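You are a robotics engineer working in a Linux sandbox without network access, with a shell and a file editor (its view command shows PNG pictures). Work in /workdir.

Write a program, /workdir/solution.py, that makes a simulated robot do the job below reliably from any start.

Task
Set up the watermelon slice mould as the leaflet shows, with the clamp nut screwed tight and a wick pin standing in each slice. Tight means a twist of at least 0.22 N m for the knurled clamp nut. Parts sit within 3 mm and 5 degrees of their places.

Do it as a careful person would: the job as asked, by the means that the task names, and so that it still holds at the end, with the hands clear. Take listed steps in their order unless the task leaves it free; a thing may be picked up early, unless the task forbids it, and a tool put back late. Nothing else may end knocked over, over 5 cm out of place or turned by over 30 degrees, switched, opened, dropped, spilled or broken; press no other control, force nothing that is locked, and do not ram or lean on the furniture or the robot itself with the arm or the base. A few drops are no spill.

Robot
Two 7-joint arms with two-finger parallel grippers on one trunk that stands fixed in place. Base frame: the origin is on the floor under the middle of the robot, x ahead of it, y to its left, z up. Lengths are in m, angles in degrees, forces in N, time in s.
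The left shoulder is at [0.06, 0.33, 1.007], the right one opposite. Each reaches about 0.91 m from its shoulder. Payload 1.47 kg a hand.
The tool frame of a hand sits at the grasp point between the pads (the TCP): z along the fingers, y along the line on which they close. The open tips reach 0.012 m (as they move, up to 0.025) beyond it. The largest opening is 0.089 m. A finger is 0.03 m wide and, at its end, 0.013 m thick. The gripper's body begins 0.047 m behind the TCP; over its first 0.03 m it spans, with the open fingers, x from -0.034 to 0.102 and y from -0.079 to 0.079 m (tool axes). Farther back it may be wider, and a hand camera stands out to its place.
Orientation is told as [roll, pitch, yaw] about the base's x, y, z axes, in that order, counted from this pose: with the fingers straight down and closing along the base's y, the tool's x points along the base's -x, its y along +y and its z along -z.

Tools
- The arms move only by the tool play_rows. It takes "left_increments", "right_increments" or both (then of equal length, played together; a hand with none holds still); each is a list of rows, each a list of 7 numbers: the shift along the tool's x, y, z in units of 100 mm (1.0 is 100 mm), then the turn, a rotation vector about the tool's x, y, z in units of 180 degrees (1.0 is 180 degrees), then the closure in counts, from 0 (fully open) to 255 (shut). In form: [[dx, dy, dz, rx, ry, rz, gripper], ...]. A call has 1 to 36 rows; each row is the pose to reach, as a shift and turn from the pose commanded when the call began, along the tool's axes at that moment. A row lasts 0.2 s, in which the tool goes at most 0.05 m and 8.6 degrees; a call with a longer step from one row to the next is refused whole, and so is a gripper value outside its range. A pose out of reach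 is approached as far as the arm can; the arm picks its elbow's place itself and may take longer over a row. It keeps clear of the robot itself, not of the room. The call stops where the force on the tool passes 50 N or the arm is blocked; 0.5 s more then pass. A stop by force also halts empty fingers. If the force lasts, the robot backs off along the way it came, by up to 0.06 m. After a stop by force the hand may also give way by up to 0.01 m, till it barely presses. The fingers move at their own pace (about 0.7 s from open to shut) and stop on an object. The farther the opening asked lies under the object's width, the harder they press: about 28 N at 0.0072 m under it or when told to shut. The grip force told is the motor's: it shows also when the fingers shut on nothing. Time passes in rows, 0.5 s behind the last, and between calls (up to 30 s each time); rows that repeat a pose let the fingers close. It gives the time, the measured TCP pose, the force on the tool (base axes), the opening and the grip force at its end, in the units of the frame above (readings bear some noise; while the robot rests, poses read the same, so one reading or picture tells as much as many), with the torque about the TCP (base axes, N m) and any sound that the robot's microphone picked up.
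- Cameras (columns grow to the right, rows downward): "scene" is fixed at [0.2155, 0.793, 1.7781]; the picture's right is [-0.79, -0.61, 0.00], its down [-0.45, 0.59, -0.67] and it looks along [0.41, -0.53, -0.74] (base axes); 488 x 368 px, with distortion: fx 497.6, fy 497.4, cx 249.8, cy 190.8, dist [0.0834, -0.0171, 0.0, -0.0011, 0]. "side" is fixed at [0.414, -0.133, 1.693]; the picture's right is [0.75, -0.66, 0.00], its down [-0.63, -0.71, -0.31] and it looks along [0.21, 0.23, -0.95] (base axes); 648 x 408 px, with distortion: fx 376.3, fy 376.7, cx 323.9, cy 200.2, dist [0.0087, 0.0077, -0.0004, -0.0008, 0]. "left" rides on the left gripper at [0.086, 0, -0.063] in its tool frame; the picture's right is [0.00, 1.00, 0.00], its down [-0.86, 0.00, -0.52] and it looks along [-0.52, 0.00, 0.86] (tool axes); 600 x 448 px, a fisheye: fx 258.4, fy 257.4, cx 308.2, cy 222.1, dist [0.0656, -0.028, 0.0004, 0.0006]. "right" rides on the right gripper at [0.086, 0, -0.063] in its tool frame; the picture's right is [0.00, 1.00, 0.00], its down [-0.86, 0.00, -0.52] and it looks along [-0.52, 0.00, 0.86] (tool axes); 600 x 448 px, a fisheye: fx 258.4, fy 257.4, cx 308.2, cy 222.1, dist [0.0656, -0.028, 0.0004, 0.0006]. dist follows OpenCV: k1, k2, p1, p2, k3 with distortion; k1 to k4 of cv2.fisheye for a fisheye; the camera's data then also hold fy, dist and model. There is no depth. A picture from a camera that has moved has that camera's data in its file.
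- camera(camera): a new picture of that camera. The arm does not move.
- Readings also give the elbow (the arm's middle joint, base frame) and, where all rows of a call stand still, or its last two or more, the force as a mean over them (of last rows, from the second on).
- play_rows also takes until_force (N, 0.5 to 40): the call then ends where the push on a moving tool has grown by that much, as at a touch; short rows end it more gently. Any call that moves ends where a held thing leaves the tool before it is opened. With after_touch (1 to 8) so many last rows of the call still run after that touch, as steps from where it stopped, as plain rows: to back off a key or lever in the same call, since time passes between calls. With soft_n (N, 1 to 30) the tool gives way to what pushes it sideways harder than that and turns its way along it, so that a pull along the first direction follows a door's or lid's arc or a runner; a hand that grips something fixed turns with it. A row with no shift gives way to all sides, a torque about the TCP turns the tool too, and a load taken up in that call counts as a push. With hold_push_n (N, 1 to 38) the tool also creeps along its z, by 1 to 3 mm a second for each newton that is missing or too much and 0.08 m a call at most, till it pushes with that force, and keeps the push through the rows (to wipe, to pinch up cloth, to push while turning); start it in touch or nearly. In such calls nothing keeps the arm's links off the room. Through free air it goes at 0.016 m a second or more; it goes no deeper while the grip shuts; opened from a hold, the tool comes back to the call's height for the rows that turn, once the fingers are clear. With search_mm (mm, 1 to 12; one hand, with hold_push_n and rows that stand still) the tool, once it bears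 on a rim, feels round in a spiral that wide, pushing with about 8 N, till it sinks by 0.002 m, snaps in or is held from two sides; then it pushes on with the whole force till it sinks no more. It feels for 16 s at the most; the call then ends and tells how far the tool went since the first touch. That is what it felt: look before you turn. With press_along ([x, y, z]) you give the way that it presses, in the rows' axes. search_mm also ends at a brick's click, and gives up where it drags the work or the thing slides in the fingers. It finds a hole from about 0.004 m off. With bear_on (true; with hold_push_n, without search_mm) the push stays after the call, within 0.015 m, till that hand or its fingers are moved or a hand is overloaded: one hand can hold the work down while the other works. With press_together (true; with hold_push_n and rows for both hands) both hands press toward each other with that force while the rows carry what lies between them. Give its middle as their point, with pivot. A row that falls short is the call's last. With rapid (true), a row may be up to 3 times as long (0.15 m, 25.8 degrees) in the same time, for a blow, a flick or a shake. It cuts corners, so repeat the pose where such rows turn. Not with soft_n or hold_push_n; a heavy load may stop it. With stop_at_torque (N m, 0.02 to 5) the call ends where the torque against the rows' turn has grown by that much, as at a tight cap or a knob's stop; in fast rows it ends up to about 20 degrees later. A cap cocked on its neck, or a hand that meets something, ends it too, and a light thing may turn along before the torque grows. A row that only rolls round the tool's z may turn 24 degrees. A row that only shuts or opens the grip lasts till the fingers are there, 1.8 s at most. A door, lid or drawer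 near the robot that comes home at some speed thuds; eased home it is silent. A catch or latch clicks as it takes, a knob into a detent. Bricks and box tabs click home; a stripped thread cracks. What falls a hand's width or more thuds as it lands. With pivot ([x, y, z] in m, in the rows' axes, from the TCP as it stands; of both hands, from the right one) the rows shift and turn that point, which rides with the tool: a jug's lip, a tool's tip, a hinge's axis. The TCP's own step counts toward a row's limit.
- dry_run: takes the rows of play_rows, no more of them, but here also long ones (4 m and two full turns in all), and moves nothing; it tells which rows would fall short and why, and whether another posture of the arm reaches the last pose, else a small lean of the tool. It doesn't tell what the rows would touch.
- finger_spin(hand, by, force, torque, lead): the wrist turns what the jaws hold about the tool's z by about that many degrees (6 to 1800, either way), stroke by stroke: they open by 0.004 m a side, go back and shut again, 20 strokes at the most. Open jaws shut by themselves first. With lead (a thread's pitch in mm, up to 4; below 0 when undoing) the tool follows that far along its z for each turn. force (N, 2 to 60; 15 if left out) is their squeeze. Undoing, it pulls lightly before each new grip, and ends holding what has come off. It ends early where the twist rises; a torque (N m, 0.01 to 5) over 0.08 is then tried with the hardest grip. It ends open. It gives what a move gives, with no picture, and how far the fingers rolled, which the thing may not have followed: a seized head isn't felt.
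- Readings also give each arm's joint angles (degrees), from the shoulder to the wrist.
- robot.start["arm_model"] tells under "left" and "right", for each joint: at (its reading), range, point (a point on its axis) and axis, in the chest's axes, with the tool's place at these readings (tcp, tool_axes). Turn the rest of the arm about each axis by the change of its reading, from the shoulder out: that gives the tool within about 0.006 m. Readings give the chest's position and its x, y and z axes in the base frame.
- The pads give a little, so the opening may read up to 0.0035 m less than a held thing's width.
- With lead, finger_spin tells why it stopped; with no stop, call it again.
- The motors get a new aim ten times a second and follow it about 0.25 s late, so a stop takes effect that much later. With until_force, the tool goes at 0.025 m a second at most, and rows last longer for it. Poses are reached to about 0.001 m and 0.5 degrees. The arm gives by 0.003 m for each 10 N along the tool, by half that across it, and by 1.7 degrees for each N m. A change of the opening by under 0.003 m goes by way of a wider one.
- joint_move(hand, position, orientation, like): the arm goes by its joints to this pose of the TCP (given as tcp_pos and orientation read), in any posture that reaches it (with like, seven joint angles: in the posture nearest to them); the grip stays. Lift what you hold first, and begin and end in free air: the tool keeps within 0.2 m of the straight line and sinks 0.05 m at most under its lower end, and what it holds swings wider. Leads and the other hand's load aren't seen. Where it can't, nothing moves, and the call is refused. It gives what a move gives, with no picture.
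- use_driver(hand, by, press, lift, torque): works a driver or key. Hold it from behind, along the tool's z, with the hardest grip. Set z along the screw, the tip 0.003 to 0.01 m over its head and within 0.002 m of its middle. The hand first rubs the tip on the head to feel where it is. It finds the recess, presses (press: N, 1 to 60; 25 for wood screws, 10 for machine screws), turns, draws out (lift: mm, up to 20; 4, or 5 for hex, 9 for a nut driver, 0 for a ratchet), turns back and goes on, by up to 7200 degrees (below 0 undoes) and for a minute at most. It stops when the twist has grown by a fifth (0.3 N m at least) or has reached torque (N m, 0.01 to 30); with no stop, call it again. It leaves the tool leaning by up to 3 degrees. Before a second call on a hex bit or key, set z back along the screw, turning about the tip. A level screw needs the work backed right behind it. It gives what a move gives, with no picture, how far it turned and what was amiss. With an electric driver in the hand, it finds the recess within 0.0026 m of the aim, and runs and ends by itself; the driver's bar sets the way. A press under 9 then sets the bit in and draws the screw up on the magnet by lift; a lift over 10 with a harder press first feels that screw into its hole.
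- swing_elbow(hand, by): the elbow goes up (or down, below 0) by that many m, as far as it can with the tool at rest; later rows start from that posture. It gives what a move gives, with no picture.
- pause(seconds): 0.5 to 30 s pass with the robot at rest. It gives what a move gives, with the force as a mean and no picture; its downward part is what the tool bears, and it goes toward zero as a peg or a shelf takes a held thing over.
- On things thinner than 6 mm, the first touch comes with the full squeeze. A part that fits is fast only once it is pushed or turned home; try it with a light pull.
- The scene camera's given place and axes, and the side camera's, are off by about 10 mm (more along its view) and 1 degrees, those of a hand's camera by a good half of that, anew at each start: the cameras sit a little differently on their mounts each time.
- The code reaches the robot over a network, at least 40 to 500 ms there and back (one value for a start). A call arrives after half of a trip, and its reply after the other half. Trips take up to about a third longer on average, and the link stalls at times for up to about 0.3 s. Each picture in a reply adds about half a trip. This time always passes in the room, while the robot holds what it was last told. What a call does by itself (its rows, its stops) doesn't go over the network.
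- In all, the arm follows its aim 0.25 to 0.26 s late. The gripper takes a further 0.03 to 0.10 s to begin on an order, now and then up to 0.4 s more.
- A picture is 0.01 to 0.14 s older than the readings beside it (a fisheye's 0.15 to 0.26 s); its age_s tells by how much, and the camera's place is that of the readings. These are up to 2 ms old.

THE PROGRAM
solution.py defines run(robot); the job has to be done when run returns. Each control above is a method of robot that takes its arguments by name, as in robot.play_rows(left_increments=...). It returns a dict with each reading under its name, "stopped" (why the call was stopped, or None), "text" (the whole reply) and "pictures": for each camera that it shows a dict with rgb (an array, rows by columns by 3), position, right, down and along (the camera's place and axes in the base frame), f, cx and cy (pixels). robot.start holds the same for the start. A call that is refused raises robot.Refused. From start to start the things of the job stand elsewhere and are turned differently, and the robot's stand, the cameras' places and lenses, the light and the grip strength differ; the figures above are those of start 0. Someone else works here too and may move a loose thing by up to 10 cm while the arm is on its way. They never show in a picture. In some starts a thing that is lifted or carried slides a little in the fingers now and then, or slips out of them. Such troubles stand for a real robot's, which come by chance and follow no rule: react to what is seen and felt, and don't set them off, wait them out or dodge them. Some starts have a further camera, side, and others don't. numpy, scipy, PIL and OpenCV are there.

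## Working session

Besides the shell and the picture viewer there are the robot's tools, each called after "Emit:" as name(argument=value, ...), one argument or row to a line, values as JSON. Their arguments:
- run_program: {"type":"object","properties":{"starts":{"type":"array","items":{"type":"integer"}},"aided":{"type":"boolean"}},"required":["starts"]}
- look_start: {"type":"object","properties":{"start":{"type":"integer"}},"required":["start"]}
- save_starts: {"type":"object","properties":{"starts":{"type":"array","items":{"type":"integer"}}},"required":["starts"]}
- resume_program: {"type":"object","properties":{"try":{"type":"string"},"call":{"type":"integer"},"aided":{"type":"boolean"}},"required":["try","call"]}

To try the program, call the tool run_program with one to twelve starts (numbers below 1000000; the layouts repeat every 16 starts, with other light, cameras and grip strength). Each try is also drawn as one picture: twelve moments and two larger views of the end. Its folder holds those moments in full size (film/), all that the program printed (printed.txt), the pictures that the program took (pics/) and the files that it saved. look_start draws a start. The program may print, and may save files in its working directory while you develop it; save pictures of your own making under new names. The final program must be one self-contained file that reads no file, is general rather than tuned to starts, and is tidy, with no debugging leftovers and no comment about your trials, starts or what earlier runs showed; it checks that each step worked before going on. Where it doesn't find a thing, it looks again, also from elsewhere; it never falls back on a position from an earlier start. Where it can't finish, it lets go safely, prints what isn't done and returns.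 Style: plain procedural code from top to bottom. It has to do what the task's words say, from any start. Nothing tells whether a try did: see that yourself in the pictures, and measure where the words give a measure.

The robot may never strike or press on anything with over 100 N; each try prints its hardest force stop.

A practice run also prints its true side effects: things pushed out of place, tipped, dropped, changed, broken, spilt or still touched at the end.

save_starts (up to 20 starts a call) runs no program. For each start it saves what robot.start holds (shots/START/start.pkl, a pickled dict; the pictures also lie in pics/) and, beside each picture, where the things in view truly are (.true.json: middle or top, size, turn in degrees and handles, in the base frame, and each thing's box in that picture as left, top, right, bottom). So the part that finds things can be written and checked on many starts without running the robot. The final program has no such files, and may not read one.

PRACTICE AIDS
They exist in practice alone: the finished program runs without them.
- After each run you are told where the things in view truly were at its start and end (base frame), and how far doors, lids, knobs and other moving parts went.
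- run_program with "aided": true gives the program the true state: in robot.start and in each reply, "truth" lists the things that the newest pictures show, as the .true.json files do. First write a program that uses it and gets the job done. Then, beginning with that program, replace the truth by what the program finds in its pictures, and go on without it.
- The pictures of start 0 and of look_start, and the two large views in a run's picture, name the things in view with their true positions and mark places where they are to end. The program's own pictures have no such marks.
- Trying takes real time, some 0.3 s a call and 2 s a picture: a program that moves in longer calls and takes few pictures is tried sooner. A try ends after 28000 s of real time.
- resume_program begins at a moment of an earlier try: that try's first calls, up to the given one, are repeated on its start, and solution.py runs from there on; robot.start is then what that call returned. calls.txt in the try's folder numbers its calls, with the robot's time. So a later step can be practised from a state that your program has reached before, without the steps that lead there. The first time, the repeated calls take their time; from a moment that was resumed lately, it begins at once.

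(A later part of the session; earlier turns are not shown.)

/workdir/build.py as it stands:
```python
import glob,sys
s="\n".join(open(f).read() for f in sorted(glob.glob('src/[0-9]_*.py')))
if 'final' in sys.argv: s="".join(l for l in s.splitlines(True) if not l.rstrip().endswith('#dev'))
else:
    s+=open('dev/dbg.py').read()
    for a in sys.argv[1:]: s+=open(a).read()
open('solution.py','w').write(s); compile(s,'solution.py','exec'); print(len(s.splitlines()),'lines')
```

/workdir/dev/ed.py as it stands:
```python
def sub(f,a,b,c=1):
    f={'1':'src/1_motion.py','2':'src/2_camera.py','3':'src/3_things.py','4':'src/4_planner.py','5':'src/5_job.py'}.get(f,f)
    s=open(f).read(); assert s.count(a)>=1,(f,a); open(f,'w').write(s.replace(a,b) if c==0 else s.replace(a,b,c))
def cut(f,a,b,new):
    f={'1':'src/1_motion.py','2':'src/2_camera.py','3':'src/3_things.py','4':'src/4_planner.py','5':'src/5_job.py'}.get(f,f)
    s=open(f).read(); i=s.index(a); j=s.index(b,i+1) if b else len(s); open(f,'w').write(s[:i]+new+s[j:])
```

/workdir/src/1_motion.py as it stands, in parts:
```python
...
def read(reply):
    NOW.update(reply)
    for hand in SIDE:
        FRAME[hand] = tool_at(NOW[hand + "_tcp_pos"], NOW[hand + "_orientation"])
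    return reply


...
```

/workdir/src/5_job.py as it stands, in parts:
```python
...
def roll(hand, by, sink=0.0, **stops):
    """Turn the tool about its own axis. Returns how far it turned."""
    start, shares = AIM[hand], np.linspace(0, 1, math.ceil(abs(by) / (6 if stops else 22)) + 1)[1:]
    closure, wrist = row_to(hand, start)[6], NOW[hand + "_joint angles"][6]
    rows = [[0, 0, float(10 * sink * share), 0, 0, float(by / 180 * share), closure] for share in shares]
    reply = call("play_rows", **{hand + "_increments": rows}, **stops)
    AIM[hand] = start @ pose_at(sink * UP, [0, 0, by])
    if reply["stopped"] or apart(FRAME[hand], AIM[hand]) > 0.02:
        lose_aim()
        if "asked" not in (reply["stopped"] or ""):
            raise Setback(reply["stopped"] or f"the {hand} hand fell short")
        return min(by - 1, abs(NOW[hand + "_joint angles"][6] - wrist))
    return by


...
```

```bash
cd /workdir && cat src/2_camera.py src/3_things.py
```

```text
# ---------------------------------------------------------------- the hand cameras

CAMERA_AT = np.array([0.086, 0, -0.063])
CAMERA_AXES = np.array([[0, -0.8556, -0.5176], [1, 0, 0], [0, -0.5176, 0.8556]])
MOUNT = {hand: np.zeros(6) for hand in SIDE}    # shift (m) and turn (rad) of each camera on its hand
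BALANCE = {hand: np.ones(3) for hand in SIDE}   # gains that take the colour cast out


def look(hand):
    """A picture, with all that is needed to use it later."""
    picture = ROBOT["link"].camera(camera=hand)["pictures"][hand]
    shot = dict(picture, hand=hand, tool=FRAME[hand], rgb=picture["rgb"].astype(np.float32))
    shot["clear"] = clear_view(shot, NOW[hand + "_grip_width"])
    return shot


def camera_of(shot):
    """Place and axes of the camera."""
    mount = MOUNT[shot["hand"]]
    axes = shot["tool"][:3, :3] @ CAMERA_AXES @ cv2.Rodrigues(mount[3:])[0]
    return apply(shot["tool"], CAMERA_AT + mount[:3]), axes


def lens(shot, angle):
    return np.polyval([*shot["dist"][3::-1], 1], angle * angle)


def project(shot, points):
    eye, axes = camera_of(shot)
    x, y, z = np.moveaxis((points - eye) @ axes, -1, 0)
    off_axis = np.hypot(x, y) + 1e-12
    angle = np.minimum(np.arctan2(off_axis, z), 1.45)
    scale = angle * lens(shot, angle) / off_axis
    return np.stack([shot["cx"] + shot["f"] * scale * x, shot["cy"] + shot["fy"] * scale * y], -1)


def rays(shot, pixels):
    """Lines of sight, in the camera's axes."""
    x, y = (pixels[..., 0] - shot["cx"]) / shot["f"], (pixels[..., 1] - shot["cy"]) / shot["fy"]
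    angle = radius = np.hypot(x, y) + 1e-12
    for _ in range(6):
        angle = radius / lens(shot, angle)
    return np.stack([x / radius * np.sin(angle), y / radius * np.sin(angle), np.cos(angle)], -1)


def meet_level(shot, sight, z):
    eye, axes = camera_of(shot)
    way = sight @ axes.T
    return eye + way * (z - eye[2]) / way[:, 2:]


def sample(image, pixels):
    where = np.resize(pixels, (pixels.size // 512 + 1, 256, 2)).astype(np.float32)
    values = cv2.remap(image, where, None, cv2.INTER_LINEAR).reshape(-1, *image.shape[2:])
    return values[:pixels.size // 2].reshape(pixels.shape[:-1] + image.shape[2:])


def paint(image, pixels, value):
    cv2.fillConvexPoly(image, cv2.convexHull(np.round(pixels * 8).astype(np.int32)), value, shift=3)


def tip_reach(opening):
    """How far the finger tips stand out beyond the TCP."""
    return np.interp(opening, [0.033, 0.046, 0.067, 0.089], [0.025, 0.0233, 0.0193, 0.012])


def clear_view(shot, opening):
    """1 where the picture shows the room, 0 on the gripper and outside the lens."""
    v, u = np.indices(shot["rgb"].shape[:2])
    clear = (np.hypot(u - shot["cx"], v - shot["cy"]) < 1.12 * shot["f"]).astype(np.float32)
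    clear[:2] = clear[-2:] = 0
    pad, tip = opening / 2, tip_reach(opening)
    finger = [box((-0.016, 0.016), (pad - 0.0005, pad + 0.009), (tip - 0.039, tip + 0.001), 0.01),
              box((-0.01, 0.01), (pad, pad + 0.015), (tip - 0.039, tip + 0.001), 0.01),
              box((-0.021, 0.021), (pad - 0.002, pad + 0.024), (tip - 0.05, tip - 0.027), 0.01),
              box((-0.022, 0.022), (pad - 0.004, pad + 0.045), (-0.06, tip - 0.042), 0.01)]
    body = box((-0.03, 0.034), (-0.075, 0.075), (-0.06, -0.046), 0.01)
    for piece in [body] + finger + [points * [1, -1, 1] for points in finger]:
        paint(clear, project(shot, apply(shot["tool"], piece)), 0)
    return clear


def view_pose(hand, target, tilt, spin, distance, aside=0.0):
    """A tool pose whose camera has the target in front of it."""
    sight = CAMERA_AXES @ [aside, -0.2, 1]
    pose = tool_at((0, 0, 0), [0, tilt, bearing(hand, target) + 180 + spin])
    pose = shifted(pose, target - apply(pose, CAMERA_AT + distance * sight / length(sight)))
    return raised(within_reach(hand, pose, target, 0.625), 0.1)


def view(hand, target, *how):
    travel(hand, view_pose(hand, target, *how))
    return look(hand)


# ---------------------------------------------------------------- the pan

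RIM_RADIUS, RIM_HEIGHT, PAN_FLOOR = 0.0772, 0.047, 0.015
GLARE = {"rim": 0.0}    # how much larger the bright rim looks than it is
MAT_COLOUR = np.array([0.82, 1.0, 0.92])
CALIBRATION_VIEWS = [(35, -95, 0.19), (5, -60, 0.17), (10, 0, 0.26, 0.45), (8, 0, 0.19, -0.45), (35, 95, 0.19)]


def level_grid(middle, half, step):
    across = np.arange(-round(half / step), round(half / step) + 1) * step
    return middle + grid(across, across, [0.0])[:, :, 0]


def rings(middle, angles, radii):
    return middle + np.array([level(a) for a in angles])[:, None] * np.asarray(radii)[:, None]


def ring_scores(shot, image, places, step, radius, faint):
    """How well a bright disc of this radius, round each place of a level grid, fits an image."""
    pixels = project(shot, places)
    slopes = np.gradient(cv2.GaussianBlur(sample(image, pixels), (0, 0), 1.2))
    weight = sample(shot["clear"], pixels) / (np.hypot(*slopes) + faint)
    around = level_grid(np.zeros(3), radius + 3 * step, step)
    distance = length(around, axis=2) + 1e-9
    ring = np.exp(-0.5 * ((distance - radius) / step) ** 2)
    return -sum(cv2.filter2D(slopes[i] * weight, -1, ring * around[..., i] / distance / ring.sum(),
                             borderType=cv2.BORDER_CONSTANT) for i in (0, 1))


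def search_rim(shots, middle, half, heights, step):
    """Score and middle of the best rim near a place. Several pictures may disagree a little."""
    best = (-1.0, middle)
    for height in heights:
        places = level_grid(middle + height * UP, half + RIM_RADIUS, step)
        scores = [ring_scores(shot, np.log(shot["rgb"].min(2) + 20), places, step, RIM_RADIUS, 0.02) for shot in shots]
        score = np.mean([ndimage.maximum_filter(s, 3 * len(shots) - 2) for s in scores], 0)
        if score.max() > best[0]:
            best = score.max(), places.reshape(-1, 3)[score.argmax()]
    return best


def slot_heading(shot, middle, near):
    """The heading of the pan, within 30 degrees of near, from the six slots in its wall."""
    angles = near + np.arange(0, 360, 0.5)
    pixels = project(shot, rings(middle, angles, np.linspace(0.071, 0.073, 4)))
    pale = np.log(sample(shot["rgb"].min(2), pixels).mean(1) + 20)
    seen = ndimage.gaussian_filter1d(sample(shot["clear"], pixels).min(1), 8, mode="wrap") > 0.97
    dip = ndimage.gaussian_filter1d(pale, 10, mode="wrap") - ndimage.gaussian_filter1d(pale, 2, mode="wrap")
    return angles[np.clip(dip * seen, 0, 0.15).reshape(6, -1).sum(0).argmax()] - 30


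def rim_edge(shot, middle, reach):
    """Lines of sight to the outer edge of the rim."""
    pixels = project(shot, rings(middle, range(0, 360, 3), RIM_RADIUS + np.arange(-reach, reach, 0.0001)))
    colours = sample(shot["rgb"], pixels)
    fall = -ndimage.gaussian_filter1d(colours.min(2), 5, axis=1, order=1, mode="nearest")
    line, at = np.arange(len(fall)), fall.argmax(1)
    inner = colours[line, np.maximum(at - 12, 0)]
    good = (at > 4) & (at < fall.shape[1] - 5) & (fall[line, at] > 0.9) & (inner.min(1) > 0.72 * inner.max(1))
    good &= sample(shot["clear"], pixels).min(1) > 0.99
    return rays(shot, pixels[line, at][good])


def rim_slots(shot, middle, yaw, reach):
    """Lines of sight to the middles of the wall slots, and their angles in the pan."""
    across = np.arange(-reach - 0.006, reach + 0.006, 0.0001)[:, None, None]
    found, angles = [], []
    for angle in range(30, 360, 60):
        strip = rings(middle, [yaw + angle], np.linspace(0.0712, 0.0724, 4)) + across * level(yaw + angle + 90)
        pixels = project(shot, strip)
        pale = sample(shot["rgb"].min(2), pixels).mean(1)
        slope = ndimage.gaussian_filter1d(pale, 4, order=1, mode="nearest")
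        pair = np.minimum(-slope[:-46], slope[46:])
        at = pair.argmax() + 23
        if pair.max() < 0.5 or sample(shot["clear"], pixels).min() < 0.99 or not 45 < at < len(pale) - 45:
            continue
        dark = pale[at - 15:at + 15].min()
        sides = [np.flatnonzero(run <= dark + 0.6 * (np.median(run[-12:]) - dark))
                 for run in (pale[at:at + 45], pale[at:at - 45:-1])]
        if all(len(side) for side in sides) and 25 < sides[0][-1] + sides[1][-1] < 68:
            found.append(pixels[at + (sides[0][-1] - sides[1][-1]) // 2].mean(0))
            angles.append(angle)
    return rays(shot, np.reshape(found, (-1, 2))), np.array(angles)


def rim_marks(shot, middle, yaw, reach):
    return (rim_edge(shot, middle, reach), *rim_slots(shot, middle, yaw, reach))


def rim_misfit(shot, marks, middle, yaw):
    edge, slots = (meet_level(shot, sight, middle[2]) - middle for sight in marks[:2])
    angles = np.radians(yaw + marks[2])
    return np.r_[(length(edge, axis=1) - RIM_RADIUS - GLARE["rim"]) / 0.0006,
                 (slots[:, 1] * np.cos(angles) - slots[:, 0] * np.sin(angles)) / 0.0004]


def calibrate(shots, rough):
    """Work out where the pan is and how the cameras sit, from pictures of its rim."""
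    def misfit(x):
        MOUNT.update(left=x[:6], right=x[6:12])
        GLARE["rim"] = x[16]
        parts = [rim_misfit(shot, found, x[12:15], math.degrees(x[15])) for shot, found in zip(shots, marks)]
        return np.concatenate(parts + [x[:12] / 0.011, [x[16] / 0.0002]])

    middles = [search_rim([shot], rough, 0.03, np.arange(-0.03, 0.031, 0.005), 0.0015)[1] for shot in shots]
    yaw = np.median([slot_heading(shot, middle, 0) for shot, middle in zip(shots, middles)])
    marks = [rim_marks(shot, middle, yaw, 0.004) for shot, middle in zip(shots, middles)]
    x = np.r_[np.zeros(12), np.median(middles, 0), math.radians(yaw), 0]
    for _ in range(3):
        x = least_squares(misfit, x, loss="soft_l1", x_scale=1e-3).x
        errors = misfit(x)
        marks = [rim_marks(shot, x[12:15], math.degrees(x[15]), 0.002) for shot in shots]
    FRAME["pan"] = pose_at(x[12:15] - RIM_HEIGHT * UP, [0, 0, math.degrees(x[15])])
    for hand in SIDE:
        mat = apply(FRAME["pan"], box((0.11, 0.19), (-0.25, 0.25), (0, 0), 0.01))
        colours = np.vstack([sample(shot["rgb"], project(shot, mat))[sample(shot["clear"], project(shot, mat)) > 0.99]
                             for shot in shots if shot["hand"] == hand])
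        BALANCE[hand] = MAT_COLOUR / np.median(colours / (colours[:, 1:2] + 1e-6), 0)
    return (np.abs(errors) < 0.7).sum() > 70 * len(shots)


def track_pan(shot):
    """Follow the pan, which lies loose on the board. Tells whether it was seen."""
    middle, yaw = apply(FRAME["pan"], RIM_HEIGHT * UP), heading(FRAME["pan"][:, 0])
    for search in (0, 0.12):
        if search:
            score, middle = search_rim([shot], middle, search, [0], 0.0015)
            if score < 0.4:
                break
        yaw = max(yaw, slot_heading(shot, middle, yaw), key=lambda yaw: len(rim_slots(shot, middle, yaw, 0.002)[1]))
        x = np.zeros(3)
        for reach in (0.004, 0.002):
            marks = rim_marks(shot, middle + [x[0], x[1], 0], yaw + x[2], reach)
            fit = least_squares(lambda x: np.r_[rim_misfit(shot, marks, middle + [x[0], x[1], 0], yaw + x[2]),
                                                x / [0.002, 0.002, 0.6]],
                                x, loss="cauchy", f_scale=0.7, x_scale=[1e-3, 1e-3, 1])
            x = fit.x
        if (np.abs(fit.fun) < 0.8).sum() > 30:
            FRAME["pan"] = pose_at(middle + [x[0], x[1], -RIM_HEIGHT], [0, 0, yaw + x[2]])
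            return True
    return False


# ---------------------------------------------------------------- the things of the job

# Convex pieces. The first piece of a part is the one that shows its colour best.
SHAPES = {
    "core": [cylinder(0.0167, 0, 0.032)],
    "divider": [box((-0.03, 0.03), (-0.001, 0.001), (0, 0.032)), box((-0.012, 0.012), (-0.001, 0.001), (0.032, 0.048))],
    "nut": [cylinder(0.016, 0.02, 0.038), cylinder(0.019, 0, 0.003), cylinder(0.008, 0.003, 0.02)],
    "pin": [cylinder(0.006, 0.049, 0.06)],
    "board": [box((-0.02, 0.06), (0.11, 0.32), (0, 0.0145)), box((-0.065, 0.025), (-0.286, -0.144), (0, 0.019))],
}
DESK = -0.009
ROUND_THE_BOARD = [
    box((-0.5, 0.6), (-0.8, 0.8), (DESK, DESK)),
    box((-0.105, 0.205), (-0.35, 0.35), (DESK, 0)),
    box((-0.6, 0.6), (-0.8, -0.57), (0, 0.6)),      # the wall beside the desk
    *[box((0.23 + 0.012 * k, 0.5), (-0.4, 0.4), (0, 0.012 + 0.021 * k)) for k in range(12)],    # the leaflet
]
PAN_PIECES = [
    cylinder(0.075, 0, PAN_FLOOR), cylinder(0.006, 0, 0.058),
    *[rings(RIM_HEIGHT * UP, [a, a + 15], [0.0703, 0.0778]).reshape(-1, 3) for a in range(0, 360, 15)],
]
STORES = {
    "divider": [pose_at((0.02, 0.125 + 0.036 * k, 0)) for k in range(6)],
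    "pin": [pose_at((x, y, 0)) for y in (-0.16, -0.215, -0.27) for x in (0.01, -0.05)],
}
SEATS = {
    "core": [pose_at(PAN_FLOOR * UP, [0, 0, 30])],
    "divider": [pose_at(0.0425 * level(a) + PAN_FLOOR * UP, [0, 0, a]) for a in (270, 330, 30, 90, 210, 150)],
    "nut": [pose_at(0.0547 * UP)],
    "pin": [pose_at(0.048 * level(a) + 0.005 * UP) for a in (60, 120, 0, 180, 300, 240)],
}
END_FOR_END = pose_at(0.032 * UP, [180, 0, 0])      # turns the core over in its place
BOARD = {"kind": "board"}
PARTS = []      # each has its kind, its sockets, the frame that it is on, its pose there, and the grasps that failed


def list_parts():
    """The parts in the order of the leaflet. Dividers and pins stand in racks; the core and the nut lie anywhere."""
    for kind, seats in SEATS.items():
        for seat, store in zip(seats, STORES.get(kind, [None])):
            part = dict(kind=kind, sockets={"pan": seat}, on=None, pose=np.eye(4), failed=[], tumbled=False,
                        tight=False)
            if store is not None:
                part.update(sockets={"pan": seat, "board": store}, on="board", pose=store)
            yield part


def parts_of(kind):
    return [part for part in PARTS if part["kind"] == kind]


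def seated(kind):
    return [part for part in parts_of(kind) if part["on"] == "pan"]


def pose_of(part):
    """Where a part is. One that is on no frame has been mislaid; this is where it was last."""
    return FRAME[part["on"] or "room"] @ part["pose"]


def note_pose(part, frame, pose):
    part.update(on=frame, pose=inverse(FRAME[frame]) @ pose)


def middle_of(kind, pose):
    return apply(pose, SHAPES[kind][0].mean(0))


def pieces_of(kind, pose):
    return [apply(pose, piece) for piece in SHAPES[kind]]


def surroundings(part):
    """The convex pieces of everything that lies on the desk, but for this part."""
    pieces = [apply(FRAME["board"], piece) for piece in ROUND_THE_BOARD]
    pieces += [apply(FRAME["pan"], piece) for piece in PAN_PIECES]
    if part is not BOARD:
        pieces += pieces_of("board", FRAME["board"])
    for other in PARTS:
        if other is not part and other["on"] in ("pan", "board", "room"):
            pieces += pieces_of(other["kind"], pose_of(other))
    return pieces


def map_cell(points):
    return (points[..., :2] - [0.1, -0.9]) / 0.0015


def height_map(part):
    heights = np.zeros((1200, 800), np.float32)
    for piece in sorted(surroundings(part), key=lambda piece: piece[:, 2].max()):
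        paint(heights, map_cell(piece), float(piece[:, 2].max()))
    return heights


def ground(heights, points):
    cell = np.clip(np.round(map_cell(points)).astype(int), 0, [799, 1199])
    return heights[cell[..., 1], cell[..., 0]]


def in_sight(shot, points, heights):
    way = camera_of(shot)[0] - points
    way /= length(way, axis=-1, keepdims=True)
    seen = sample(shot["clear"], project(shot, points)) > 0.99
    for distance in np.r_[0.002:0.04:0.002, 0.04:0.1:0.003]:
        probe = points + distance * way
        seen &= probe[..., 2] > ground(heights, probe)
    return seen


# ---------------------------------------------------------------- seeing parts

# How far a pose may be off: three shifts, then three turns.
STANDING = np.array([0.006, 0.006, 0, 0, 0, 6])
SLOTTED = np.array([0.0002, 0.0002, 0.0001, 3, 3, 0.2])
SEATED = np.array([0.0005, 0.0005, 0.002, 3, 3, 1])
ANYHOW = np.array([0.01, 0.01, 0.01, 20, 20, 20])


def belonging(shot, kind):
    """For each pixel, from 0 to 1, how clearly it has the colour of this kind of thing."""
    if kind not in shot:
        r, g, b = np.moveaxis(np.log(cv2.GaussianBlur(shot["rgb"], (0, 0), 0.7) * BALANCE[shot["hand"]] + 8), 2, 0)
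        red, yellow = r - g, g - b
        dark = np.percentile(g[shot["clear"] > 0], 70) - g
        margins = {"core": [(red - yellow - 0.22) / 0.25],
                   "divider": [(yellow - red - 0.52) / 0.35, (0.04 - red) / 0.15],
                   "pin": [(yellow - 0.6) / 0.35, (red + 0.04) / 0.15],
                   "nut": [(dark - 0.45) / 0.25, (0.15 - abs(red)) / 0.08, (0.17 - abs(yellow)) / 0.08],
                   "board": [(red - 0.05) / 0.2, (yellow - 0.15) / 0.15, (0.7 - yellow) / 0.2]}[kind]
        shot[kind] = np.clip(0.5 + np.min(margins, 0), 0, 1).astype(np.float32)
    return shot[kind]


def contour(shot, piece):
    """Points all round the outline of a convex piece, as the camera sees it."""
    eye, axes = camera_of(shot)
    local = (piece - eye) @ axes
    order = cv2.convexHull(np.float32(1000 * local[:, :2] / np.maximum(local[:, 2:], 0.01)), returnPoints=False)[:, 0]
    corners = piece[np.r_[order, order[0]]]
    along = np.r_[0, np.cumsum(length(np.diff(project(shot, corners), axis=0), axis=1))]
    marks = np.linspace(0, along[-1], max(8, round(along[-1] / 1.5)), endpoint=False)
    return np.stack([np.interp(marks, along, corners[:, i]) for i in range(3)], -1)


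def silhouette(shot, pieces):
    mask = np.zeros(shot["clear"].shape, np.float32)
    for piece in pieces:
        paint(mask, project(shot, contour(shot, piece)), 1)
    return mask


def look_alikes(shot, part):
    """Where the picture shows other known parts of the same kind. Pins may lean out of their places."""
    others = [other for other in parts_of(part["kind"]) if other is not part and other["on"]]
    mask = silhouette(shot, [piece for other in others for piece in pieces_of(other["kind"], pose_of(other))])
    return cv2.dilate(mask, cv2.getStructuringElement(cv2.MORPH_ELLIPSE, (13, 13) if part["kind"] == "pin" else (3, 3)))


def outline_edges(shot, kind, pose, heights, others, reach):
    """Visible points of a part's outline, their outward directions, and how far out the picture has the edge."""
    pieces = pieces_of(kind, pose)
    loops = [contour(shot, piece) for piece in pieces]
    along = np.vstack([np.roll(project(shot, loop), -1, 0) - np.roll(project(shot, loop), 1, 0) for loop in loops])
    outward = along[:, ::-1] * [1, -1] / (length(along, axis=1, keepdims=True) + 1e-9)
    points = np.vstack(loops)
    outside = project(shot, points) + 2.5 * outward
    usable = (sample(silhouette(shot, pieces) + others, outside) < 0.5) & (sample(shot["clear"], outside) > 0.99)
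    usable &= in_sight(shot, points, heights)
    points, outward = points[usable], outward[usable]
    offsets = np.arange(-reach - 2, reach + 2.1, 0.2)
    pixels = project(shot, points)[:, None] + offsets[:, None] * outward[:, None]
    ends = -5 * ndimage.gaussian_filter1d(sample(belonging(shot, kind), pixels), 4, 1, 1, mode="nearest")
    ends *= ndimage.minimum_filter1d(sample(shot["clear"], pixels), 15, 1) * (np.abs(offsets) <= reach + 0.5)
    rough = offsets[(ends * (1 - 0.5 * np.abs(offsets) / (reach + 2))).argmax(1)]
    sharpness = length(ndimage.gaussian_filter1d(sample(shot["rgb"], pixels), 3, 1, 1, mode="nearest"), axis=2)
    edge = offsets[(sharpness * np.exp(-0.5 * ((offsets - rough[:, None]) / 1.3) ** 2)).argmax(1)]
    return points, outward, np.where(ends.max(1) > 0.1, edge, np.nan)


def matches(shots, part, pose):
    """For each picture: the visible points of the outline, and the share of them that it bears out."""
    heights = height_map(part)
    edges = [outline_edges(shot, part["kind"], pose, heights, look_alikes(shot, part), 3)[2] for shot in shots]
    return np.array([(len(edge), (np.abs(edge) < 1.3).sum() / max(1, len(edge))) for edge in edges])


def fit(shots, part, pose, spread, reaches=(10, 5, 3, 2), about=None):
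    """The pose near this one whose outline fits the pictures best. The spread is in the axes of about."""
    def changed(x):
        return about @ pose_at(x[:3] * spread[:3], x[3:] * spread[3:]) @ inverse(about) @ pose

    def misfit(x):
        now = changed(x)
        errors = np.concatenate([((project(shot, apply(now, points)) - pixels) * outward).sum(1)
                                 for shot, points, outward, pixels in edges]) / tolerance
        return np.r_[np.sign(errors) * np.sqrt(np.log1p(errors ** 2)) * 0.5, x]

    about = pose if about is None else about
    heights, others, x = height_map(part), [look_alikes(shot, part) for shot in shots], np.zeros(6)
    for reach in reaches:
        edges, tolerance = [], 0.3 * reach
        for shot, mask in zip(shots, others):
            points, outward, edge = outline_edges(shot, part["kind"], changed(x), heights, mask, reach)
            points, outward, edge = (values[np.isfinite(edge)] for values in (points, outward, edge))
            edges.append((shot, apply(inverse(changed(x)), points), outward,
                          project(shot, points) + edge[:, None] * outward))
        x = least_squares(misfit, x, max_nfev=6).x
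    return changed(x)


def fit_pin(shot, upright):
    """The pose of a pin that leans in its hole, from the bright top of its head; None if that is not seen."""
    r, g, b = np.moveaxis(shot["rgb"] * BALANCE[shot["hand"]], 2, 0)
    places = level_grid(apply(upright, 0.059 * UP), 0.017, 0.0002)
    scores = ring_scores(shot, np.float32(np.minimum(r, g) - 0.7 * b), places, 0.0002, 0.006, 15)
    top = places.reshape(-1, 3)[scores.argmax()]
    if scores.max() < 0.17:
        return None
    return turned(upright, np.degrees(np.cross(UP, top - upright[:3, 3]) / 0.06), upright[:3, 3])


def fit_core_face(shots, pose):
    """The pose of the core from the grooves and the bore in its top face."""
    face = level_grid(0.032 * UP, 0.018, 0.0006).reshape(-1, 3)
    face = face[length(face[:, :2], axis=1) < 0.018]
    spokes = face @ np.array([level(a) for a in range(0, 360, 30)]).T
    groove = ((spokes[:, ::2] > 0.0123) & (np.abs(np.roll(spokes, 3, 1)[:, ::2]) < 0.0021)).any(1)
    solid = ~groove & (spokes[:, 1::2].max(1) > 0.0066) & (length(face[:, :2], axis=1) < 0.0165)
    redness = [cv2.GaussianBlur(shot["rgb"][..., 0] - shot["rgb"][..., 1], (0, 0), 0.7) for shot in shots]

    def misfit(x):
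        points = apply(pose @ pose_at([x[0] / 1000, x[1] / 1000, 0], [0, 0, x[2]]), face)
        seen = [sample(image, project(shot, points)) for shot, image in zip(shots, redness)]
        return np.concatenate([(s - s.mean()) / (s.std() + 1) - (solid - solid.mean()) / solid.std() for s in seen])

    x = min(([0, 0, yaw] for yaw in range(-30, 30, 3)), key=lambda x: length(misfit(x)))
    x = minimize(lambda x: length(misfit(x)), x, method="Nelder-Mead",
                 options={"initial_simplex": x + np.diag([1, 1, 3, 0])[:, :3], "xatol": 0.03}).x
    return pose @ pose_at([x[0] / 1000, x[1] / 1000, 0], [0, 0, x[2]])


def bevel_shine(shot, pose):
    """How much the edges of the core's upper face shine. Its top end is bevelled; its foot is plain."""
    red = np.log(cv2.GaussianBlur(shot["rgb"][..., 0], (0, 0), 0.7) + 8)
    ridges = cv2.morphologyEx(red, cv2.MORPH_TOPHAT, cv2.getStructuringElement(cv2.MORPH_ELLIPSE, (5, 5)))
    face = apply(pose, rings(0.032 * UP, range(0, 360, 2), np.arange(0.0065, 0.0135, 0.0004)))
    return np.percentile(sample(ridges, project(shot, face)), 99)


def evidence(shots, part, points):
    """For each point: the pictures that show the part's colour there, less twice those that show none."""
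    heights = height_map(part)
    coloured, known = [], []
    for shot in shots:
        pixels, others = project(shot, points), look_alikes(shot, part)
        image = cv2.dilate(belonging(shot, part["kind"]), np.ones((3, 3))) * shot["clear"]
        known.append(sample(cv2.dilate(others, np.ones((3, 3))), pixels) > 0.5)
        coloured.append((sample(image, pixels) > 0.5) & ~known[-1])
    likely = (np.sum(coloured, 0) >= min(2, len(shots))) & (points[..., 2] > ground(heights, points) - 0.001)
    score = np.full(likely.shape, -2.0)
    score[likely] = sum(np.where(yes[likely], 1, -2.0 * ~unsure[likely]) * in_sight(shot, points[likely], heights)
                        for shot, yes, unsure in zip(shots, coloured, known))
    return score


def sightings(shots, part):
    """Places on the desk where the pictures agree on the part's colour, the clearest first."""
    points = apply(FRAME["board"], grid(np.arange(-0.14, 0.24, 0.004), np.arange(-0.56, 0.44, 0.004),
                                        np.arange(DESK + 0.001, 0.075, 0.0045)))
    score = evidence(shots, part, points)
    labels, count = ndimage.label(score >= 2, np.ones((3, 3, 3)))
    blobs = sorted(range(1, count + 1), key=lambda i: -((score[labels == i] - 1) ** 2).sum())
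    return [np.average(points[labels == i], 0, (score[labels == i] - 1) ** 2) for i in blobs[:4]]


def fit_quality(shots, part, pose):
    """From 0 to 1: how well a pose explains both the edges and the colour in the pictures."""
    counts, shares = matches(shots, part, pose).T
    inside = near = 1e-9
    for shot in shots:
        mask = cv2.dilate(silhouette(shot, pieces_of(part["kind"], pose)), np.ones((3, 3)))
        colour = (belonging(shot, part["kind"]) > 0.7) * shot["clear"] * (1 - look_alikes(shot, part))
        inside += (colour * mask).sum()
        near += (colour * cv2.dilate(mask, np.ones((21, 21)))).sum()
    return counts @ shares / (counts.sum() + 20) * inside / near


def search_pose(shots, part, place):
    """The pose of a part that stands, leans or lies about this place, and its quality."""
    kind, across = part["kind"], np.arange(-0.05, 0.0501, 0.002)
    cloud = place + grid(across, across, across)
    score = evidence(shots, part, cloud)
    body = np.vstack([piece.mean(0) + (piece - piece.mean(0)) * share
                      for piece in SHAPES[kind] for share in (0.3, 0.6, 0.9)]) - SHAPES[kind][0].mean(0)
    spots = np.argwhere(score >= max(2, 0.6 * score.max()))
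    spots = spots[::len(spots) // 250 + 1]
    guesses = []
    for tilt in range(0, 181 if len(spots) else 0, 15):
        for yaw in np.linspace(0, 360, max(1, round(20 * math.sin(math.radians(tilt)))), endpoint=False):
            for spin in range(0, 180, 15) if kind == "divider" else [0]:
                pose = pose_at(angles=[0, tilt, yaw]) @ pose_at(angles=[0, 0, spin])
                cells = np.clip(spots[:, None] + np.round(apply(pose, body) / 0.002).astype(int), 0, len(across) - 1)
                worth = score[tuple(cells.T)].mean(0)
                spot = cloud[tuple(spots[worth.argmax()])]
                guesses.append((worth.max(), shifted(pose, spot - middle_of(kind, pose))))
    tried, best = [], (None, 0.0)
    for _, pose in sorted(guesses, key=lambda guess: -guess[0]):
        if len(tried) < 10 and all(length((pose - other)[:3, :3]) > 0.55 for other in tried):
            tried.append(pose)
            pose = fit(shots, part, pose, ANYHOW, (8, 5, 3), pose_at(middle_of(kind, pose)))
            best = max(best, (pose, fit_quality(shots, part, pose)), key=lambda found: found[1])
    return best


def shaft_scores(shots, part, head, ways):
    """From 0 to 1: how clearly the pictures show a thin shaft that runs from the head in each direction."""
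    heights, score, weight = height_map(part), 0, 12
    points = head + ways[:, None] * np.linspace(0.008, 0.054, 24)[:, None]
    for shot in shots:
        image = np.log(cv2.GaussianBlur(shot["rgb"], (0, 0), 0.6) + 15)
        across = np.cross(ways[:, None], points - camera_of(shot)[0])
        across *= 0.003 / (length(across, axis=2, keepdims=True) + 1e-9)
        left, middle, right = (sample(image, project(shot, points + side * across)) for side in (-1, 0, 1))
        ridge = length(middle - (left + right) / 2, axis=2) - length(left - right, axis=2) / 2
        seen = in_sight(shot, points, heights) & (sample(belonging(shot, "pin"), project(shot, points)) < 0.5)
        score, weight = score + (np.tanh(ridge / 0.3) * seen).sum(1), weight + seen.sum(1)
    return score / weight * (points[:, -1, 2] > ground(heights, points[:, -1]) - 0.001)


def search_pin(shots, part, place):
    """The pose of a pin whose head is about this place, and its quality. The likeliest shafts are tried in turn."""
    def head_of(pose):
        return middle_of("pin", fit(shots, part, pose, ANYHOW * [1, 1, 1, 0, 0, 0]))

    def pointing(way, head):
        return pose_at(head + 0.0545 * way, [0, math.degrees(math.acos(-way[2])), heading(-way)])

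    ways = np.array([-pose_at(angles=[0, tilt, yaw])[:3, 2] for tilt in range(1, 180, 3)
                     for yaw in np.arange(0, 360, 3 / math.sin(math.radians(tilt)))])
    rough, options = head_of(pose_at(place - 0.0545 * UP)), []
    scores = shaft_scores(shots, part, rough, ways)
    for _ in range(6):
        pose = pointing(ways[scores.argmax()], rough)
        scores[ways @ pose[:3, 2] < -0.95] = -1
        for _ in range(2):
            head, near = head_of(pose), level_grid(-UP, 0.1, 0.01).reshape(-1, 3) @ pose[:3, :3].T
            near /= length(near, axis=1, keepdims=True)
            fine = shaft_scores(shots, part, head, near)
            pose = pointing(near[fine.argmax()], head)
        options.append((fine.max(), fit_quality(shots, part, pose), pose))
    shaft, outline, pose = max(options, key=lambda option: option[0] * option[1] ** 2)
    dbg("  pin", shaft, outline)  #dev
    return pose, min(2.5 * shaft, 1.5 * outline)
```

```bash
cd /workdir && cat src/4_planner.py; cat dev/res.sh; cat dev/dbg.py
```

```text
# ---------------------------------------------------------------- choosing a grasp

def hold_at(point, axes, width, play, insets, shifts=(0,), tilts=range(-35, 36, 5), press=0, shut=0):
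    """A way to hold a part, in mm.

    The point lies between the pads. They close along the first of the axes and come from the second, at one
    of the tilts. The play is how much wider than the part they open, when they come and when they go. The
    point may lie by one of the insets from the end of the fingers and by one of the shifts from their middle.
    On a thin part, the fingers press on by so much, to reach whatever it lies on. They shut to the width given.
    """
    closing, side = (np.eye(3)["xyz".index(axis)] for axis in axes)
    frame = pose_at(np.array(point) / 1000)
    frame[:3, :3] = np.c_[np.cross(closing, side), closing, side]
    return dict(frame=frame, width=width / 1000, coming=(width + play[0]) / 1000, going=(width + play[1]) / 1000,
                insets=insets, shifts=shifts, tilts=tilts, press=press / 1000, shut=shut / 1000)


ALL_ROUND, FROM_BELOW, CORNERS = range(-180, 180, 10), range(120, 241, 10), (0, 15, -15)
# The first two holds of each kind are those that put it in its socket.
HOLDS = {
    "core": [hold_at((0, 0, 23), "yz", 34, (20, 10), (10, 6), (0, 6, -6), range(-110, 111, 5)),
             hold_at((0, 0, 25), "yz", 34, (7, 7), (6,), (5, -5, 10, -10), ALL_ROUND),
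             hold_at((0, 0, 9), "yz", 34, (16, 10), (8, 4), (0, 6, -6), FROM_BELOW),
             hold_at((0, 0, 16), "zy", 32, (14, 8), (4, -6))],
    "divider": [hold_at((0, 0, 36), "yz", 2, (16, 7), (10, 7), (0, 6, -6), range(-60, 61, 5)),
                hold_at((0, 0, 40), "yz", 2, (8, 7), (7,), (0, 6, -6), range(-60, 61, 10)),
                hold_at((0, 0, 16), "xy", 60, (9, 8), (0,), CORNERS, press=4, shut=57.6),
                hold_at((0, 0, 24), "zy", 48, (9, 8), (0,), CORNERS, press=4, shut=45.6),
                hold_at((28, 0, 16), "zy", 32, (9, 8), (0,), tilts=(-10, 0, 10), press=3, shut=29.6),
                *[hold_at((0, 0, z), "xz", 60, (7, 7), (5,), (0, 10, -10), ALL_ROUND, shut=57.6) for z in (27, 5)],
                *[hold_at((x, 0, z), "yz", 2, (9, 7), (4,), (0, 10, -10), ALL_ROUND)
                  for x, z in ((25, 27), (25, 5), (0, 5), (7, 43))]],
    "nut": [hold_at((0, 0, 30), "yz", 32, (18, 10), (8, 5), (0, 6, -6), range(-105, 106, 5)),
            hold_at((0, 0, 31), "yz", 32, (7, 7), (5,), (5, -5, 10, -10), ALL_ROUND),
            hold_at((0, 0, 2), "yz", 38, (14, 10), (8,), (0,), FROM_BELOW),
            hold_at((0, 0, 19), "zy", 38, (14, 8), (4, -6))],
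    "pin": [hold_at((0, 0, 55), "yz", 12, (16, 3.5), (6, 3.6), (0, 4, -4, 8, -8, 11, -11), range(-60, 61, 5)),
            hold_at((0, 0, 55), "yz", 12, (7, 5), (4, 2), (0, 5, -5, 10, -10), ALL_ROUND),
            *[hold_at((0, 0, z), "xy", 3, (9, 8), (1,), (0, 7, -7), range(-40, 41, 5), press=3) for z in (23, 12)],
            *[hold_at((0, 0, z), "xy", 3, (7, 5), (3, 1), (0, 10, -10), range(-60, 61, 15)) for z in (6, 18)]],
}
SYMMETRY = {"core": 60, "divider": 180, "nut": 15, "pin": 15}
FREE_SPOTS = [(-0.065, 0.12), (0.13, 0.08), (0.13, -0.08), (-0.06, -0.11), (0.12, 0.2), (0.1, -0.2), (-0.065, 0.22)]
UPWARD = np.array([math.cos(rise) * level(a) + math.sin(rise) * UP
                   for a in np.arange(0, 360, 7.5) for rise in np.radians(np.arange(0, 91, 5))])


@functools.cache
def hand_pieces(width, opening):
    """Boxes round the hand and its wrist while the fingers travel between these openings."""
    inner, outer, tip = width / 2, opening / 2, tip_reach(width)
    finger = [box((-0.015, 0.015), (inner, outer + 0.0128), (tip - 0.039, tip)),
              box((-0.011, 0.011), (inner, outer + 0.0167), (-0.035, tip - 0.017)),
              box((-0.018, 0.018), (inner, outer + 0.02), (-0.047, -0.033)),
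              box((-0.005, 0.005), (inner, outer + 0.041), (-0.047, -0.01 - 0.25 * width))]
    return np.array(finger + [piece * [1, -1, 1] for piece in finger] + [
        box((-0.036, 0.06), (-0.079, 0.079), (-0.077, -0.047)),
        box((0.06, 0.115), (-0.03, 0.03), (-0.1, -0.047)),
        box((-0.07, 0.05), (-0.05, 0.05), (-0.25, -0.09))])


def obstacle(pieces, directions):
    """The directions, and how far each piece reaches along each of them."""
    return directions, np.array([(piece @ directions).max(0) for piece in pieces], np.float32)


def obstacles_of(part):
    return obstacle(surroundings(part), FRAME["pan"][:3, :3] @ UPWARD.T)


def clearance(obstacles, pieces):
    directions, extents = obstacles
    return min((np.float32(piece @ directions).min(0) - extents).max(1).min() for piece in pieces)


def strain(hand, tools, height):
    """How awkward it is for the arm to take each of these poses, and to lift from it to that height."""
    lifted = tools.copy()
    lifted[:, 2, 3] = FRAME["pan"][2, 3] + height
    span, twist, bend, spin = np.abs(arm_posture(hand, np.stack([tools, lifted])))
    pitch = np.degrees(np.arcsin(np.clip(tools[:, 2, 0], -1, 1)))
    roll = np.degrees(np.arctan2(tools[:, 2, 1], -tools[:, 2, 2]))
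    able = ((span > 0.28) & (span < [[0.642], [0.655]]) & (twist < 95) & (bend > 15) & (spin < 150)).all(0)
    crossing = SIDE[hand] * (FRAME["pan"][1, 3] - (tools @ FLANGE)[:, 1])     # toward the other arm
    able &= (np.abs(roll) < 50) & (pitch > -50) & (pitch < 70) & (crossing < 0.2)
    cost = spin[0] / 30 + 200 * np.maximum(0, span.max(0) - 0.615) + (np.abs(pitch - 10) + np.abs(roll)) / 10
    return np.where(able, cost + 100 * np.maximum(0, crossing - 0.14), np.inf)


def grasps_of(holds, flips=(0,)):
    """Each hold with each pose of the tool on the part, and its drawback."""
    grasps = []
    for rank, hold in enumerate(holds):
        for inset, shift, tilt, flip in itertools.product(hold["insets"], hold["shifts"], hold["tilts"], flips):
            tool = hold["frame"] @ tool_at((0, 0, 0), [0, tilt, 0]) @ pose_at(angles=[0, 0, flip])
            off_pad = pose_at([shift / 1000, 0, inset / 1000 - tip_reach(hold["width"])])
            grasps.append((hold, tool @ off_pad, 3 * rank + 2 * (hold["insets"][0] - inset) + 0.04 * shift ** 2))
    return grasps


def carrying_height(kind):
    return HOLDS[kind][0]["frame"][2, 3] + 0.112


def alike(poses, step):
    """The poses, and those that differ from them by steps round the part's axis."""
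    return [pose @ pose_at(angles=[0, 0, angle]) for pose in poses for angle in range(0, 360, step)]


def plan_move(part, grasps, starts, ends, hands=tuple(SIDE)):
    """The cheapest grasp that takes a part at one of the starts and leaves it at one of the ends, or None.

    If starts or ends is None, that half of the move is left open.
    """
    def best(poses, opening, limit):
        if poses is None:
            return 0, None
        costs = strain(hand, np.reshape(poses, (-1, 4, 4)) @ grasp, carrying_height(part["kind"]))
        found = np.inf, None
        for i in np.argsort(costs):
            if costs[i] >= min(limit, found[0]):
                break
            gap = clearance(obstacles, apply(poses[i] @ grasp, hand_pieces(hold["width"], opening)))
            if gap > 0.0002:
                found = min(found, (costs[i] + 2000 * max(0, 0.008 - gap), poses[i]), key=lambda option: option[0])
        return found

    obstacles, plan, lowest = obstacles_of(part), None, 1000
    for (hold, grasp, cost), hand in itertools.product(grasps, hands):
        cost += 3 * sum(who == hand and length(grasp - how) < 0.4 for who, how in part["failed"])
        first, start = best(starts, hold["coming"], lowest - cost) if cost < lowest else (np.inf, None)
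        second, end = best(ends, hold["going"], lowest - cost - first) if cost + first < lowest else (np.inf, None)
        if cost + first + second < lowest:
            lowest = cost + first + second
            plan = dict(hand=hand, hold=hold, grasp=grasp, start=start, end=end)
    return plan


def plan_touch(part, top, shifts):
    """A hand, and the pose in which its shut fingers rest on the top of a part, as upright as may be.

    They may be off the middle by one of the shifts, each a length and a heading from the way to the shoulder.
    """
    obstacles, options = obstacles_of(part), []
    for hand, spin, (shift, aside) in itertools.product(SIDE, range(-90, 91, 15), [(0, 0), *shifts]):
        home = bearing(hand, top) + 180
        tool = tool_at(top + tip_reach(0) * UP + shift * level(home + aside), [0, 0, home + spin])
        tool = within_reach(hand, tool, top, 0.635)
        tilt = 180 - lean(tool)
        tool = shifted(tool, 0.006 * math.tan(math.radians(tilt)) * UP)
        gap = clearance(obstacles, apply(tool, hand_pieces(0, 0)))
        lack = max(0, 0.005 - gap) + max(0, stretch(hand, tool) - 0.64)
        options.append((tilt + abs(spin) / 30 + 100 * shift + 3000 * lack, hand, tool))
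    return min(options, key=lambda option: option[0])[1:]


def plan_drag(part, attempt):
    """A hand, the pose in which it rests on a part, and a stroke that brings the part out into the open.

    Each attempt favours another direction.
    """
    pieces, obstacles = pieces_of(part["kind"], pose_of(part)), obstacles_of(part)
    corners = np.vstack(pieces)
    top = corners[corners[:, 2] > corners[:, 2].max() - 0.003].mean(0)
    shifts = [(0.011, aside) for aside in range(0, 360, 30)]
    hand, tool = plan_touch(part, 0.3 * top + 0.7 * pieces[0].mean(0), shifts)
    moving = [piece + 0.008 * UP for piece in pieces] + list(apply(tool, hand_pieces(0, 0)))

    def merit(angle):
        gaps = [clearance(obstacles, [piece + far * level(angle) for piece in moving]) for far in (0.01, 0.02, 0.04)]
        return sum(gaps) - 0.005 * level(angle) @ level(bearing(hand, top) + 137 * attempt)

    return hand, tool, 0.035 * level(max(range(0, 360, 15), key=merit))


def resting_places(part, poses):
    """The part, turned as in these poses, on each other spot of the mat that is free."""
    kind, obstacles, places = part["kind"], obstacles_of(part), []
    for (x, y), pose in itertools.product(FREE_SPOTS, poses):
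        spot = apply(FRAME["board"], (x, y, 0))
        corners = np.vstack([*pieces_of(kind, pose), pose[:3, 3]])
        pose = shifted(pose, spot - [*(corners.min(0) + corners.max(0))[:2] / 2, corners[:, 2].min()])
        free = clearance(obstacles, pieces_of(kind, shifted(pose, 0.012 * UP))) > 0.0115
        if free and length(spot - middle_of(kind, pose_of(part))) > 0.045:
            places.append(pose)
    return places


def meeting_place(tools, start):
    """A pose of a part in which both hands, with these poses on it, can hold it; or None. Best not over the pan."""
    left, right = (-tools[hand][:3, 2] for hand in SIDE)
    between = np.eye(4)
    between[:3, :3] = [axis / (length(axis) + 1e-9) for axis in (np.cross(left, right), left - right, left + right)]
    between[:3, 3] = -between[:3, :3] @ (0.03 * UP)
    poses = np.array([pose_at(apply(FRAME["board"], (x, y, 0.15)), [0, -out, yaw]) @ between for x in (0.02, -0.04)
                      for y in (-0.17, 0, 0.17) for out in (0, 15, 30) for yaw in (-50, -25, 0, 25, 50)])
    costs = sum(strain(hand, poses @ tools[hand] @ pose_at(-0.03 * UP), 0.2) for hand in SIDE)
    aside = (poses[:, 1, 3] - FRAME["pan"][1, 3]) * np.sign(start[1, 3] - FRAME["pan"][1, 3]) > 0.1
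    return poses[(costs - 10 * aside).argmin()] if costs.min() < 30 and abs(left @ right) < 0.7 else None


def plan_hand_over(part, grasps, starts, sockets):
    """One hand lifts a part and holds it out, so that the other can take it by its top."""
    for giver in sorted(SIDE, key=lambda hand: length(starts[0][:3, 3] - shoulder(hand))):
        taking = plan_move(part, grasps_of(HOLDS[part["kind"]][:1]), None, sockets, [OTHER[giver]])
        if taking is None:
            continue
        tools = [turn @ taking["grasp"] for turn in alike([np.eye(4)], 180)]
        taker = obstacle([apply(tool, piece) for tool in tools
                          for piece in hand_pieces(taking["hold"]["width"], taking["hold"]["coming"])],
                         np.r_[UPWARD, -UPWARD][::3].T)
        options = [(hold, grasp, cost) for hold, grasp, cost in grasps
                   if clearance(taker, apply(grasp, hand_pieces(hold["width"], hold["going"]))) > 0.003]
        while giving := plan_move(part, options, starts, None, [giver]):
            for turn, tool in zip(alike([np.eye(4)], 180), tools):
                meeting = meeting_place({giver: giving["grasp"], OTHER[giver]: tool}, starts[0])
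                if meeting is not None:
                    return dict(giving, then=dict(taking, grasp=tool, start=meeting, end=taking["end"] @ turn))
            options = [option for option in options if length(option[1] - giving["grasp"]) > 0.4]
    return None


def plan_by_mat(part, usual, every, starts):
    """Set a core or nut on its foot. Else lay the part down, best where it can then be stood up. Else just lift it."""
    kind = part["kind"]
    headings = (135, 180, 225) if kind in STORES else (90, 135, 180, 225, 270)
    lying = resting_places(part, [pose_at(angles=[0, 90, yaw]) @ pose_at(angles=[0, 0, 90]) for yaw in headings])
    lying = alike(lying, 180 if kind == "divider" else 30)
    plan = None
    if kind not in STORES:
        standing = alike(resting_places(part, [np.eye(4)]), 30)
        plan = plan_move(part, usual, starts, standing)
        if plan is None and (second := plan_move(part, usual, lying, standing)):
            plan = plan_move(part, every, starts, alike([second["start"]], 30))
    return plan or plan_move(part, every, starts, lying) or plan_move(part, every, starts, None)


def choose_plan(part, frame):
    """Straight into its socket on that frame; else by way of the other hand, or of the mat."""
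    kind, poses = part["kind"], [pose_of(part)]
    upright = lean(poses[0]) < 1
    if kind == "core" and lean(poses[0]) > 20 and "shine" not in part:
        poses.append(poses[0] @ END_FOR_END)    # its ends have not been told apart yet
    starts = alike(poses, SYMMETRY[kind] if kind == "divider" or upright else 15)
    usual, every = grasps_of(HOLDS[kind][:2]), grasps_of(HOLDS[kind], (0, 180))
    if frame in part["sockets"] and (kind != "core" or upright):
        sockets = alike([FRAME[frame] @ part["sockets"][frame]], SYMMETRY[kind])
        plan = plan_move(part, usual, starts, sockets)
        if plan is None and kind in STORES:
            plan = plan_hand_over(part, every, starts, sockets)
        if plan:
            plan.get("then", plan)["into"] = frame
            return plan
    return plan_by_mat(part, usual, every, starts)
#!/bin/bash
# one line a start, and the story where something happened
for r in runs/$1_start*; do
 echo "== ${r#runs/} $(grep -E '^END' $r/dbg.txt) $(grep -o 'tightened with .*' $r/dbg.txt | cut -c16-19 | tr '\n' ' ') offs $(grep -c OFFS $r/dbg.txt): $(grep OFFS $r/dbg.txt | tail -1 | cut -d'|' -f2) blocked $(grep -c '!! blocked' $r/dbg.txt) core $(grep 'seated core' $r/dbg.txt | tail -1 | grep -o 'tilt [0-9]*')"
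 dev/sum.sh $r ${2:-140} | grep -vE "^(END|The (nut|mould))" | head -${3:-14}
done


# ================================================================ dev only
import pickle, time, traceback
np.set_printoptions(precision=4, suppress=True, linewidth=200)
LOG = []; DEV = {"truth": []}
say = print
def print(*a):
    with open("dbg.txt", "a") as f: say(*a, file=f)
def restore(robot, blob):
    import base64
    ROBOT["link"] = Proxy(robot)
    for into, what in zip((MOUNT, BALANCE, GLARE, FRAME, PARTS, AIM, OPENING, ADRIFT), pickle.loads(base64.b64decode(blob))):
        into.extend(what) if isinstance(into, list) else into.update(what)
    if "left_tcp_pos" in robot.start: read(robot.start)
    else: call("pause", seconds=0.5)
class Proxy:
    def __init__(s, r): s.r = r; s.Refused = r.Refused; s.start = r.start; LOG.append(("start", dict(r.start)))
    def __getattr__(s, name):
        def f(**kw):
            state = pickle.dumps((MOUNT, BALANCE, GLARE, FRAME, PARTS, AIM, OPENING, ADRIFT))
            r = getattr(s.r, name)(**kw)
            if "truth" in r: DEV["truth"] = r["truth"]
            d = dict(r, state=state, args=kw)
            if name == "camera":
                print("  [pic %d %s]" % (sum(t.startswith("snap") for t, _ in LOG), kw["camera"]))
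            LOG.append((("snap " if name == "camera" else "") + name, d))
            t = [l for l in r["text"].split("\n") if not l.startswith(("left_", "right_", "time", "chest", "left joints", "right joints", "stops so far"))]
            if t and name != "camera" and not (len(t) == 1 and "as was asked" in t[0]): print("  ## call", len(LOG) - 1, " | ".join(t)[:300])
            return r
        return f
def dbgwrap(robot): return Proxy(robot)
def dbg(*a): print(*a)
def dbghand(tag, h):
    print("  ", tag, "c%d t%.0f" % (len(LOG) - 1, NOW["time"]), "err", ((FRAME[h] - AIM[h])[:3, 3] * 1000).round(1), "F", NOW[h + "_contact_force"], "Mz", NOW[h + "_moment"][2], "w", NOW[h + "_grip_width"])
HEIGHTS = {"core": 0.032, "divider": 0.048, "nut": 0.038, "pin": 0.06}
def true_of(kind, c):
    T = [t for t in DEV["truth"] if kind in t["name"].split()]
    return min(T, key=lambda t: length(np.array(t["centre"]) - c)) if T else None
def dbgpart(tag, part, pose=None):
    pose = pose_of(part) if pose is None else pose; c = apply(pose, HEIGHTS[part["kind"]] / 2 * UP); t = true_of(part["kind"], c)
    s = SYMMETRY[part["kind"]]
    if t: print("  ", tag, part["kind"], "true-est", ((np.array(t["centre"]) - c) * 1000).round(1), "dyaw %.1f" % ((t["yaw"] - heading(pose[:, 0]) + s / 2) % s - s / 2), "tilt", t["tilt"], "est %.1f" % lean(pose))
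    else: print("  ", tag, part["kind"], c, "lean %.1f" % lean(pose))
def dbgpan():
    T = [t for t in DEV["truth"] if "pan" in t["name"].split()]
    print("   pan", FRAME["pan"][:3, 3], "%.2f" % heading(FRAME["pan"][:, 0]), [(t["centre"], t["yaw"]) for t in T])
def dbgplan(part, p):
    head = "PLAN %s %d c%d t%.0f" % (part["kind"], [q is part for q in PARTS].index(True), len(LOG) - 1, NOW.get("time", 0))
    if p is None: print(head, "NONE", pose_of(part)[:3].round(3).tolist())
    while p:
        h = p["hand"]; g = apply(inverse(p["grasp"]), p["hold"]["frame"][:3, 3])
        print(head, h, ("seat" if p["into"] == "pan" else "rack") if "into" in p else "over" if "then" in p else "mat", "hold", (p["hold"]["frame"][:3, 3] * 1000).round(), *[angles_of(p[k] @ p["grasp"]).round() if p[k] is not None else "-" for k in ("start", "end")], (g[[0, 2]] * 1000).round(), p["start"][:3, 3].round(3), "lean %.0f" % lean(p["start"]), "" if "into" in p or p["end"] is None else (p["end"][:3, 3].round(3), round(lean(p["end"]))))
        p = p.get("then"); head = "   then"
def dbgtrouble(part):
    ROBOT["link"].camera(camera="scene")
    print("!! TROUBLE c%d t%.0f" % (len(LOG) - 1, NOW["time"]), [((apply(inverse(FRAME["board"]), np.array(t["centre"])) * 1000).round().astype(int).tolist(), t["yaw"], t["tilt"]) for t in DEV["truth"] if part["kind"] in t["name"].split() and (t["tilt"] > 9 or part["kind"] in ("core", "nut"))])
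def dbgpins(offs):
    row = ['.'] * 6
    for x in DEV["truth"]:
        if 'pin' in x['name'].split():
            d = apply(inverse(FRAME["pan"]), np.array(x['centre']))
            if np.hypot(*d[:2]) < 0.06: row[int(np.argmin([length(d[:2] - p[:2, 3]) for p in SEATS["pin"]]))] = str(x['tilt'])
    print("OFFS t%.0f" % NOW["time"], *["%.1f" % (1000 * length(o)) if o is not None else "none" for o in offs], "|", *row)
def dbgend(): print("END t%.0f" % NOW["time"])
run0 = run
def run(robot):
    try:
        if "RESUME" in globals(): restore(robot, RESUME); resumed()
        else: run0(robot)
    except Exception: print("!! CRASH", traceback.format_exc())
    finally: pickle.dump(LOG, open("log.pkl", "wb"))
```

```bash
cd /workdir && cp -r src src_bak7 && python3 - <<'E'
exec(open('dev/ed.py').read())
sub('5','(6 if stops else 22)','(7.5 if stops else 22)')
E
python3 build.py dev/x11.py
```

```text
1858 lines
```

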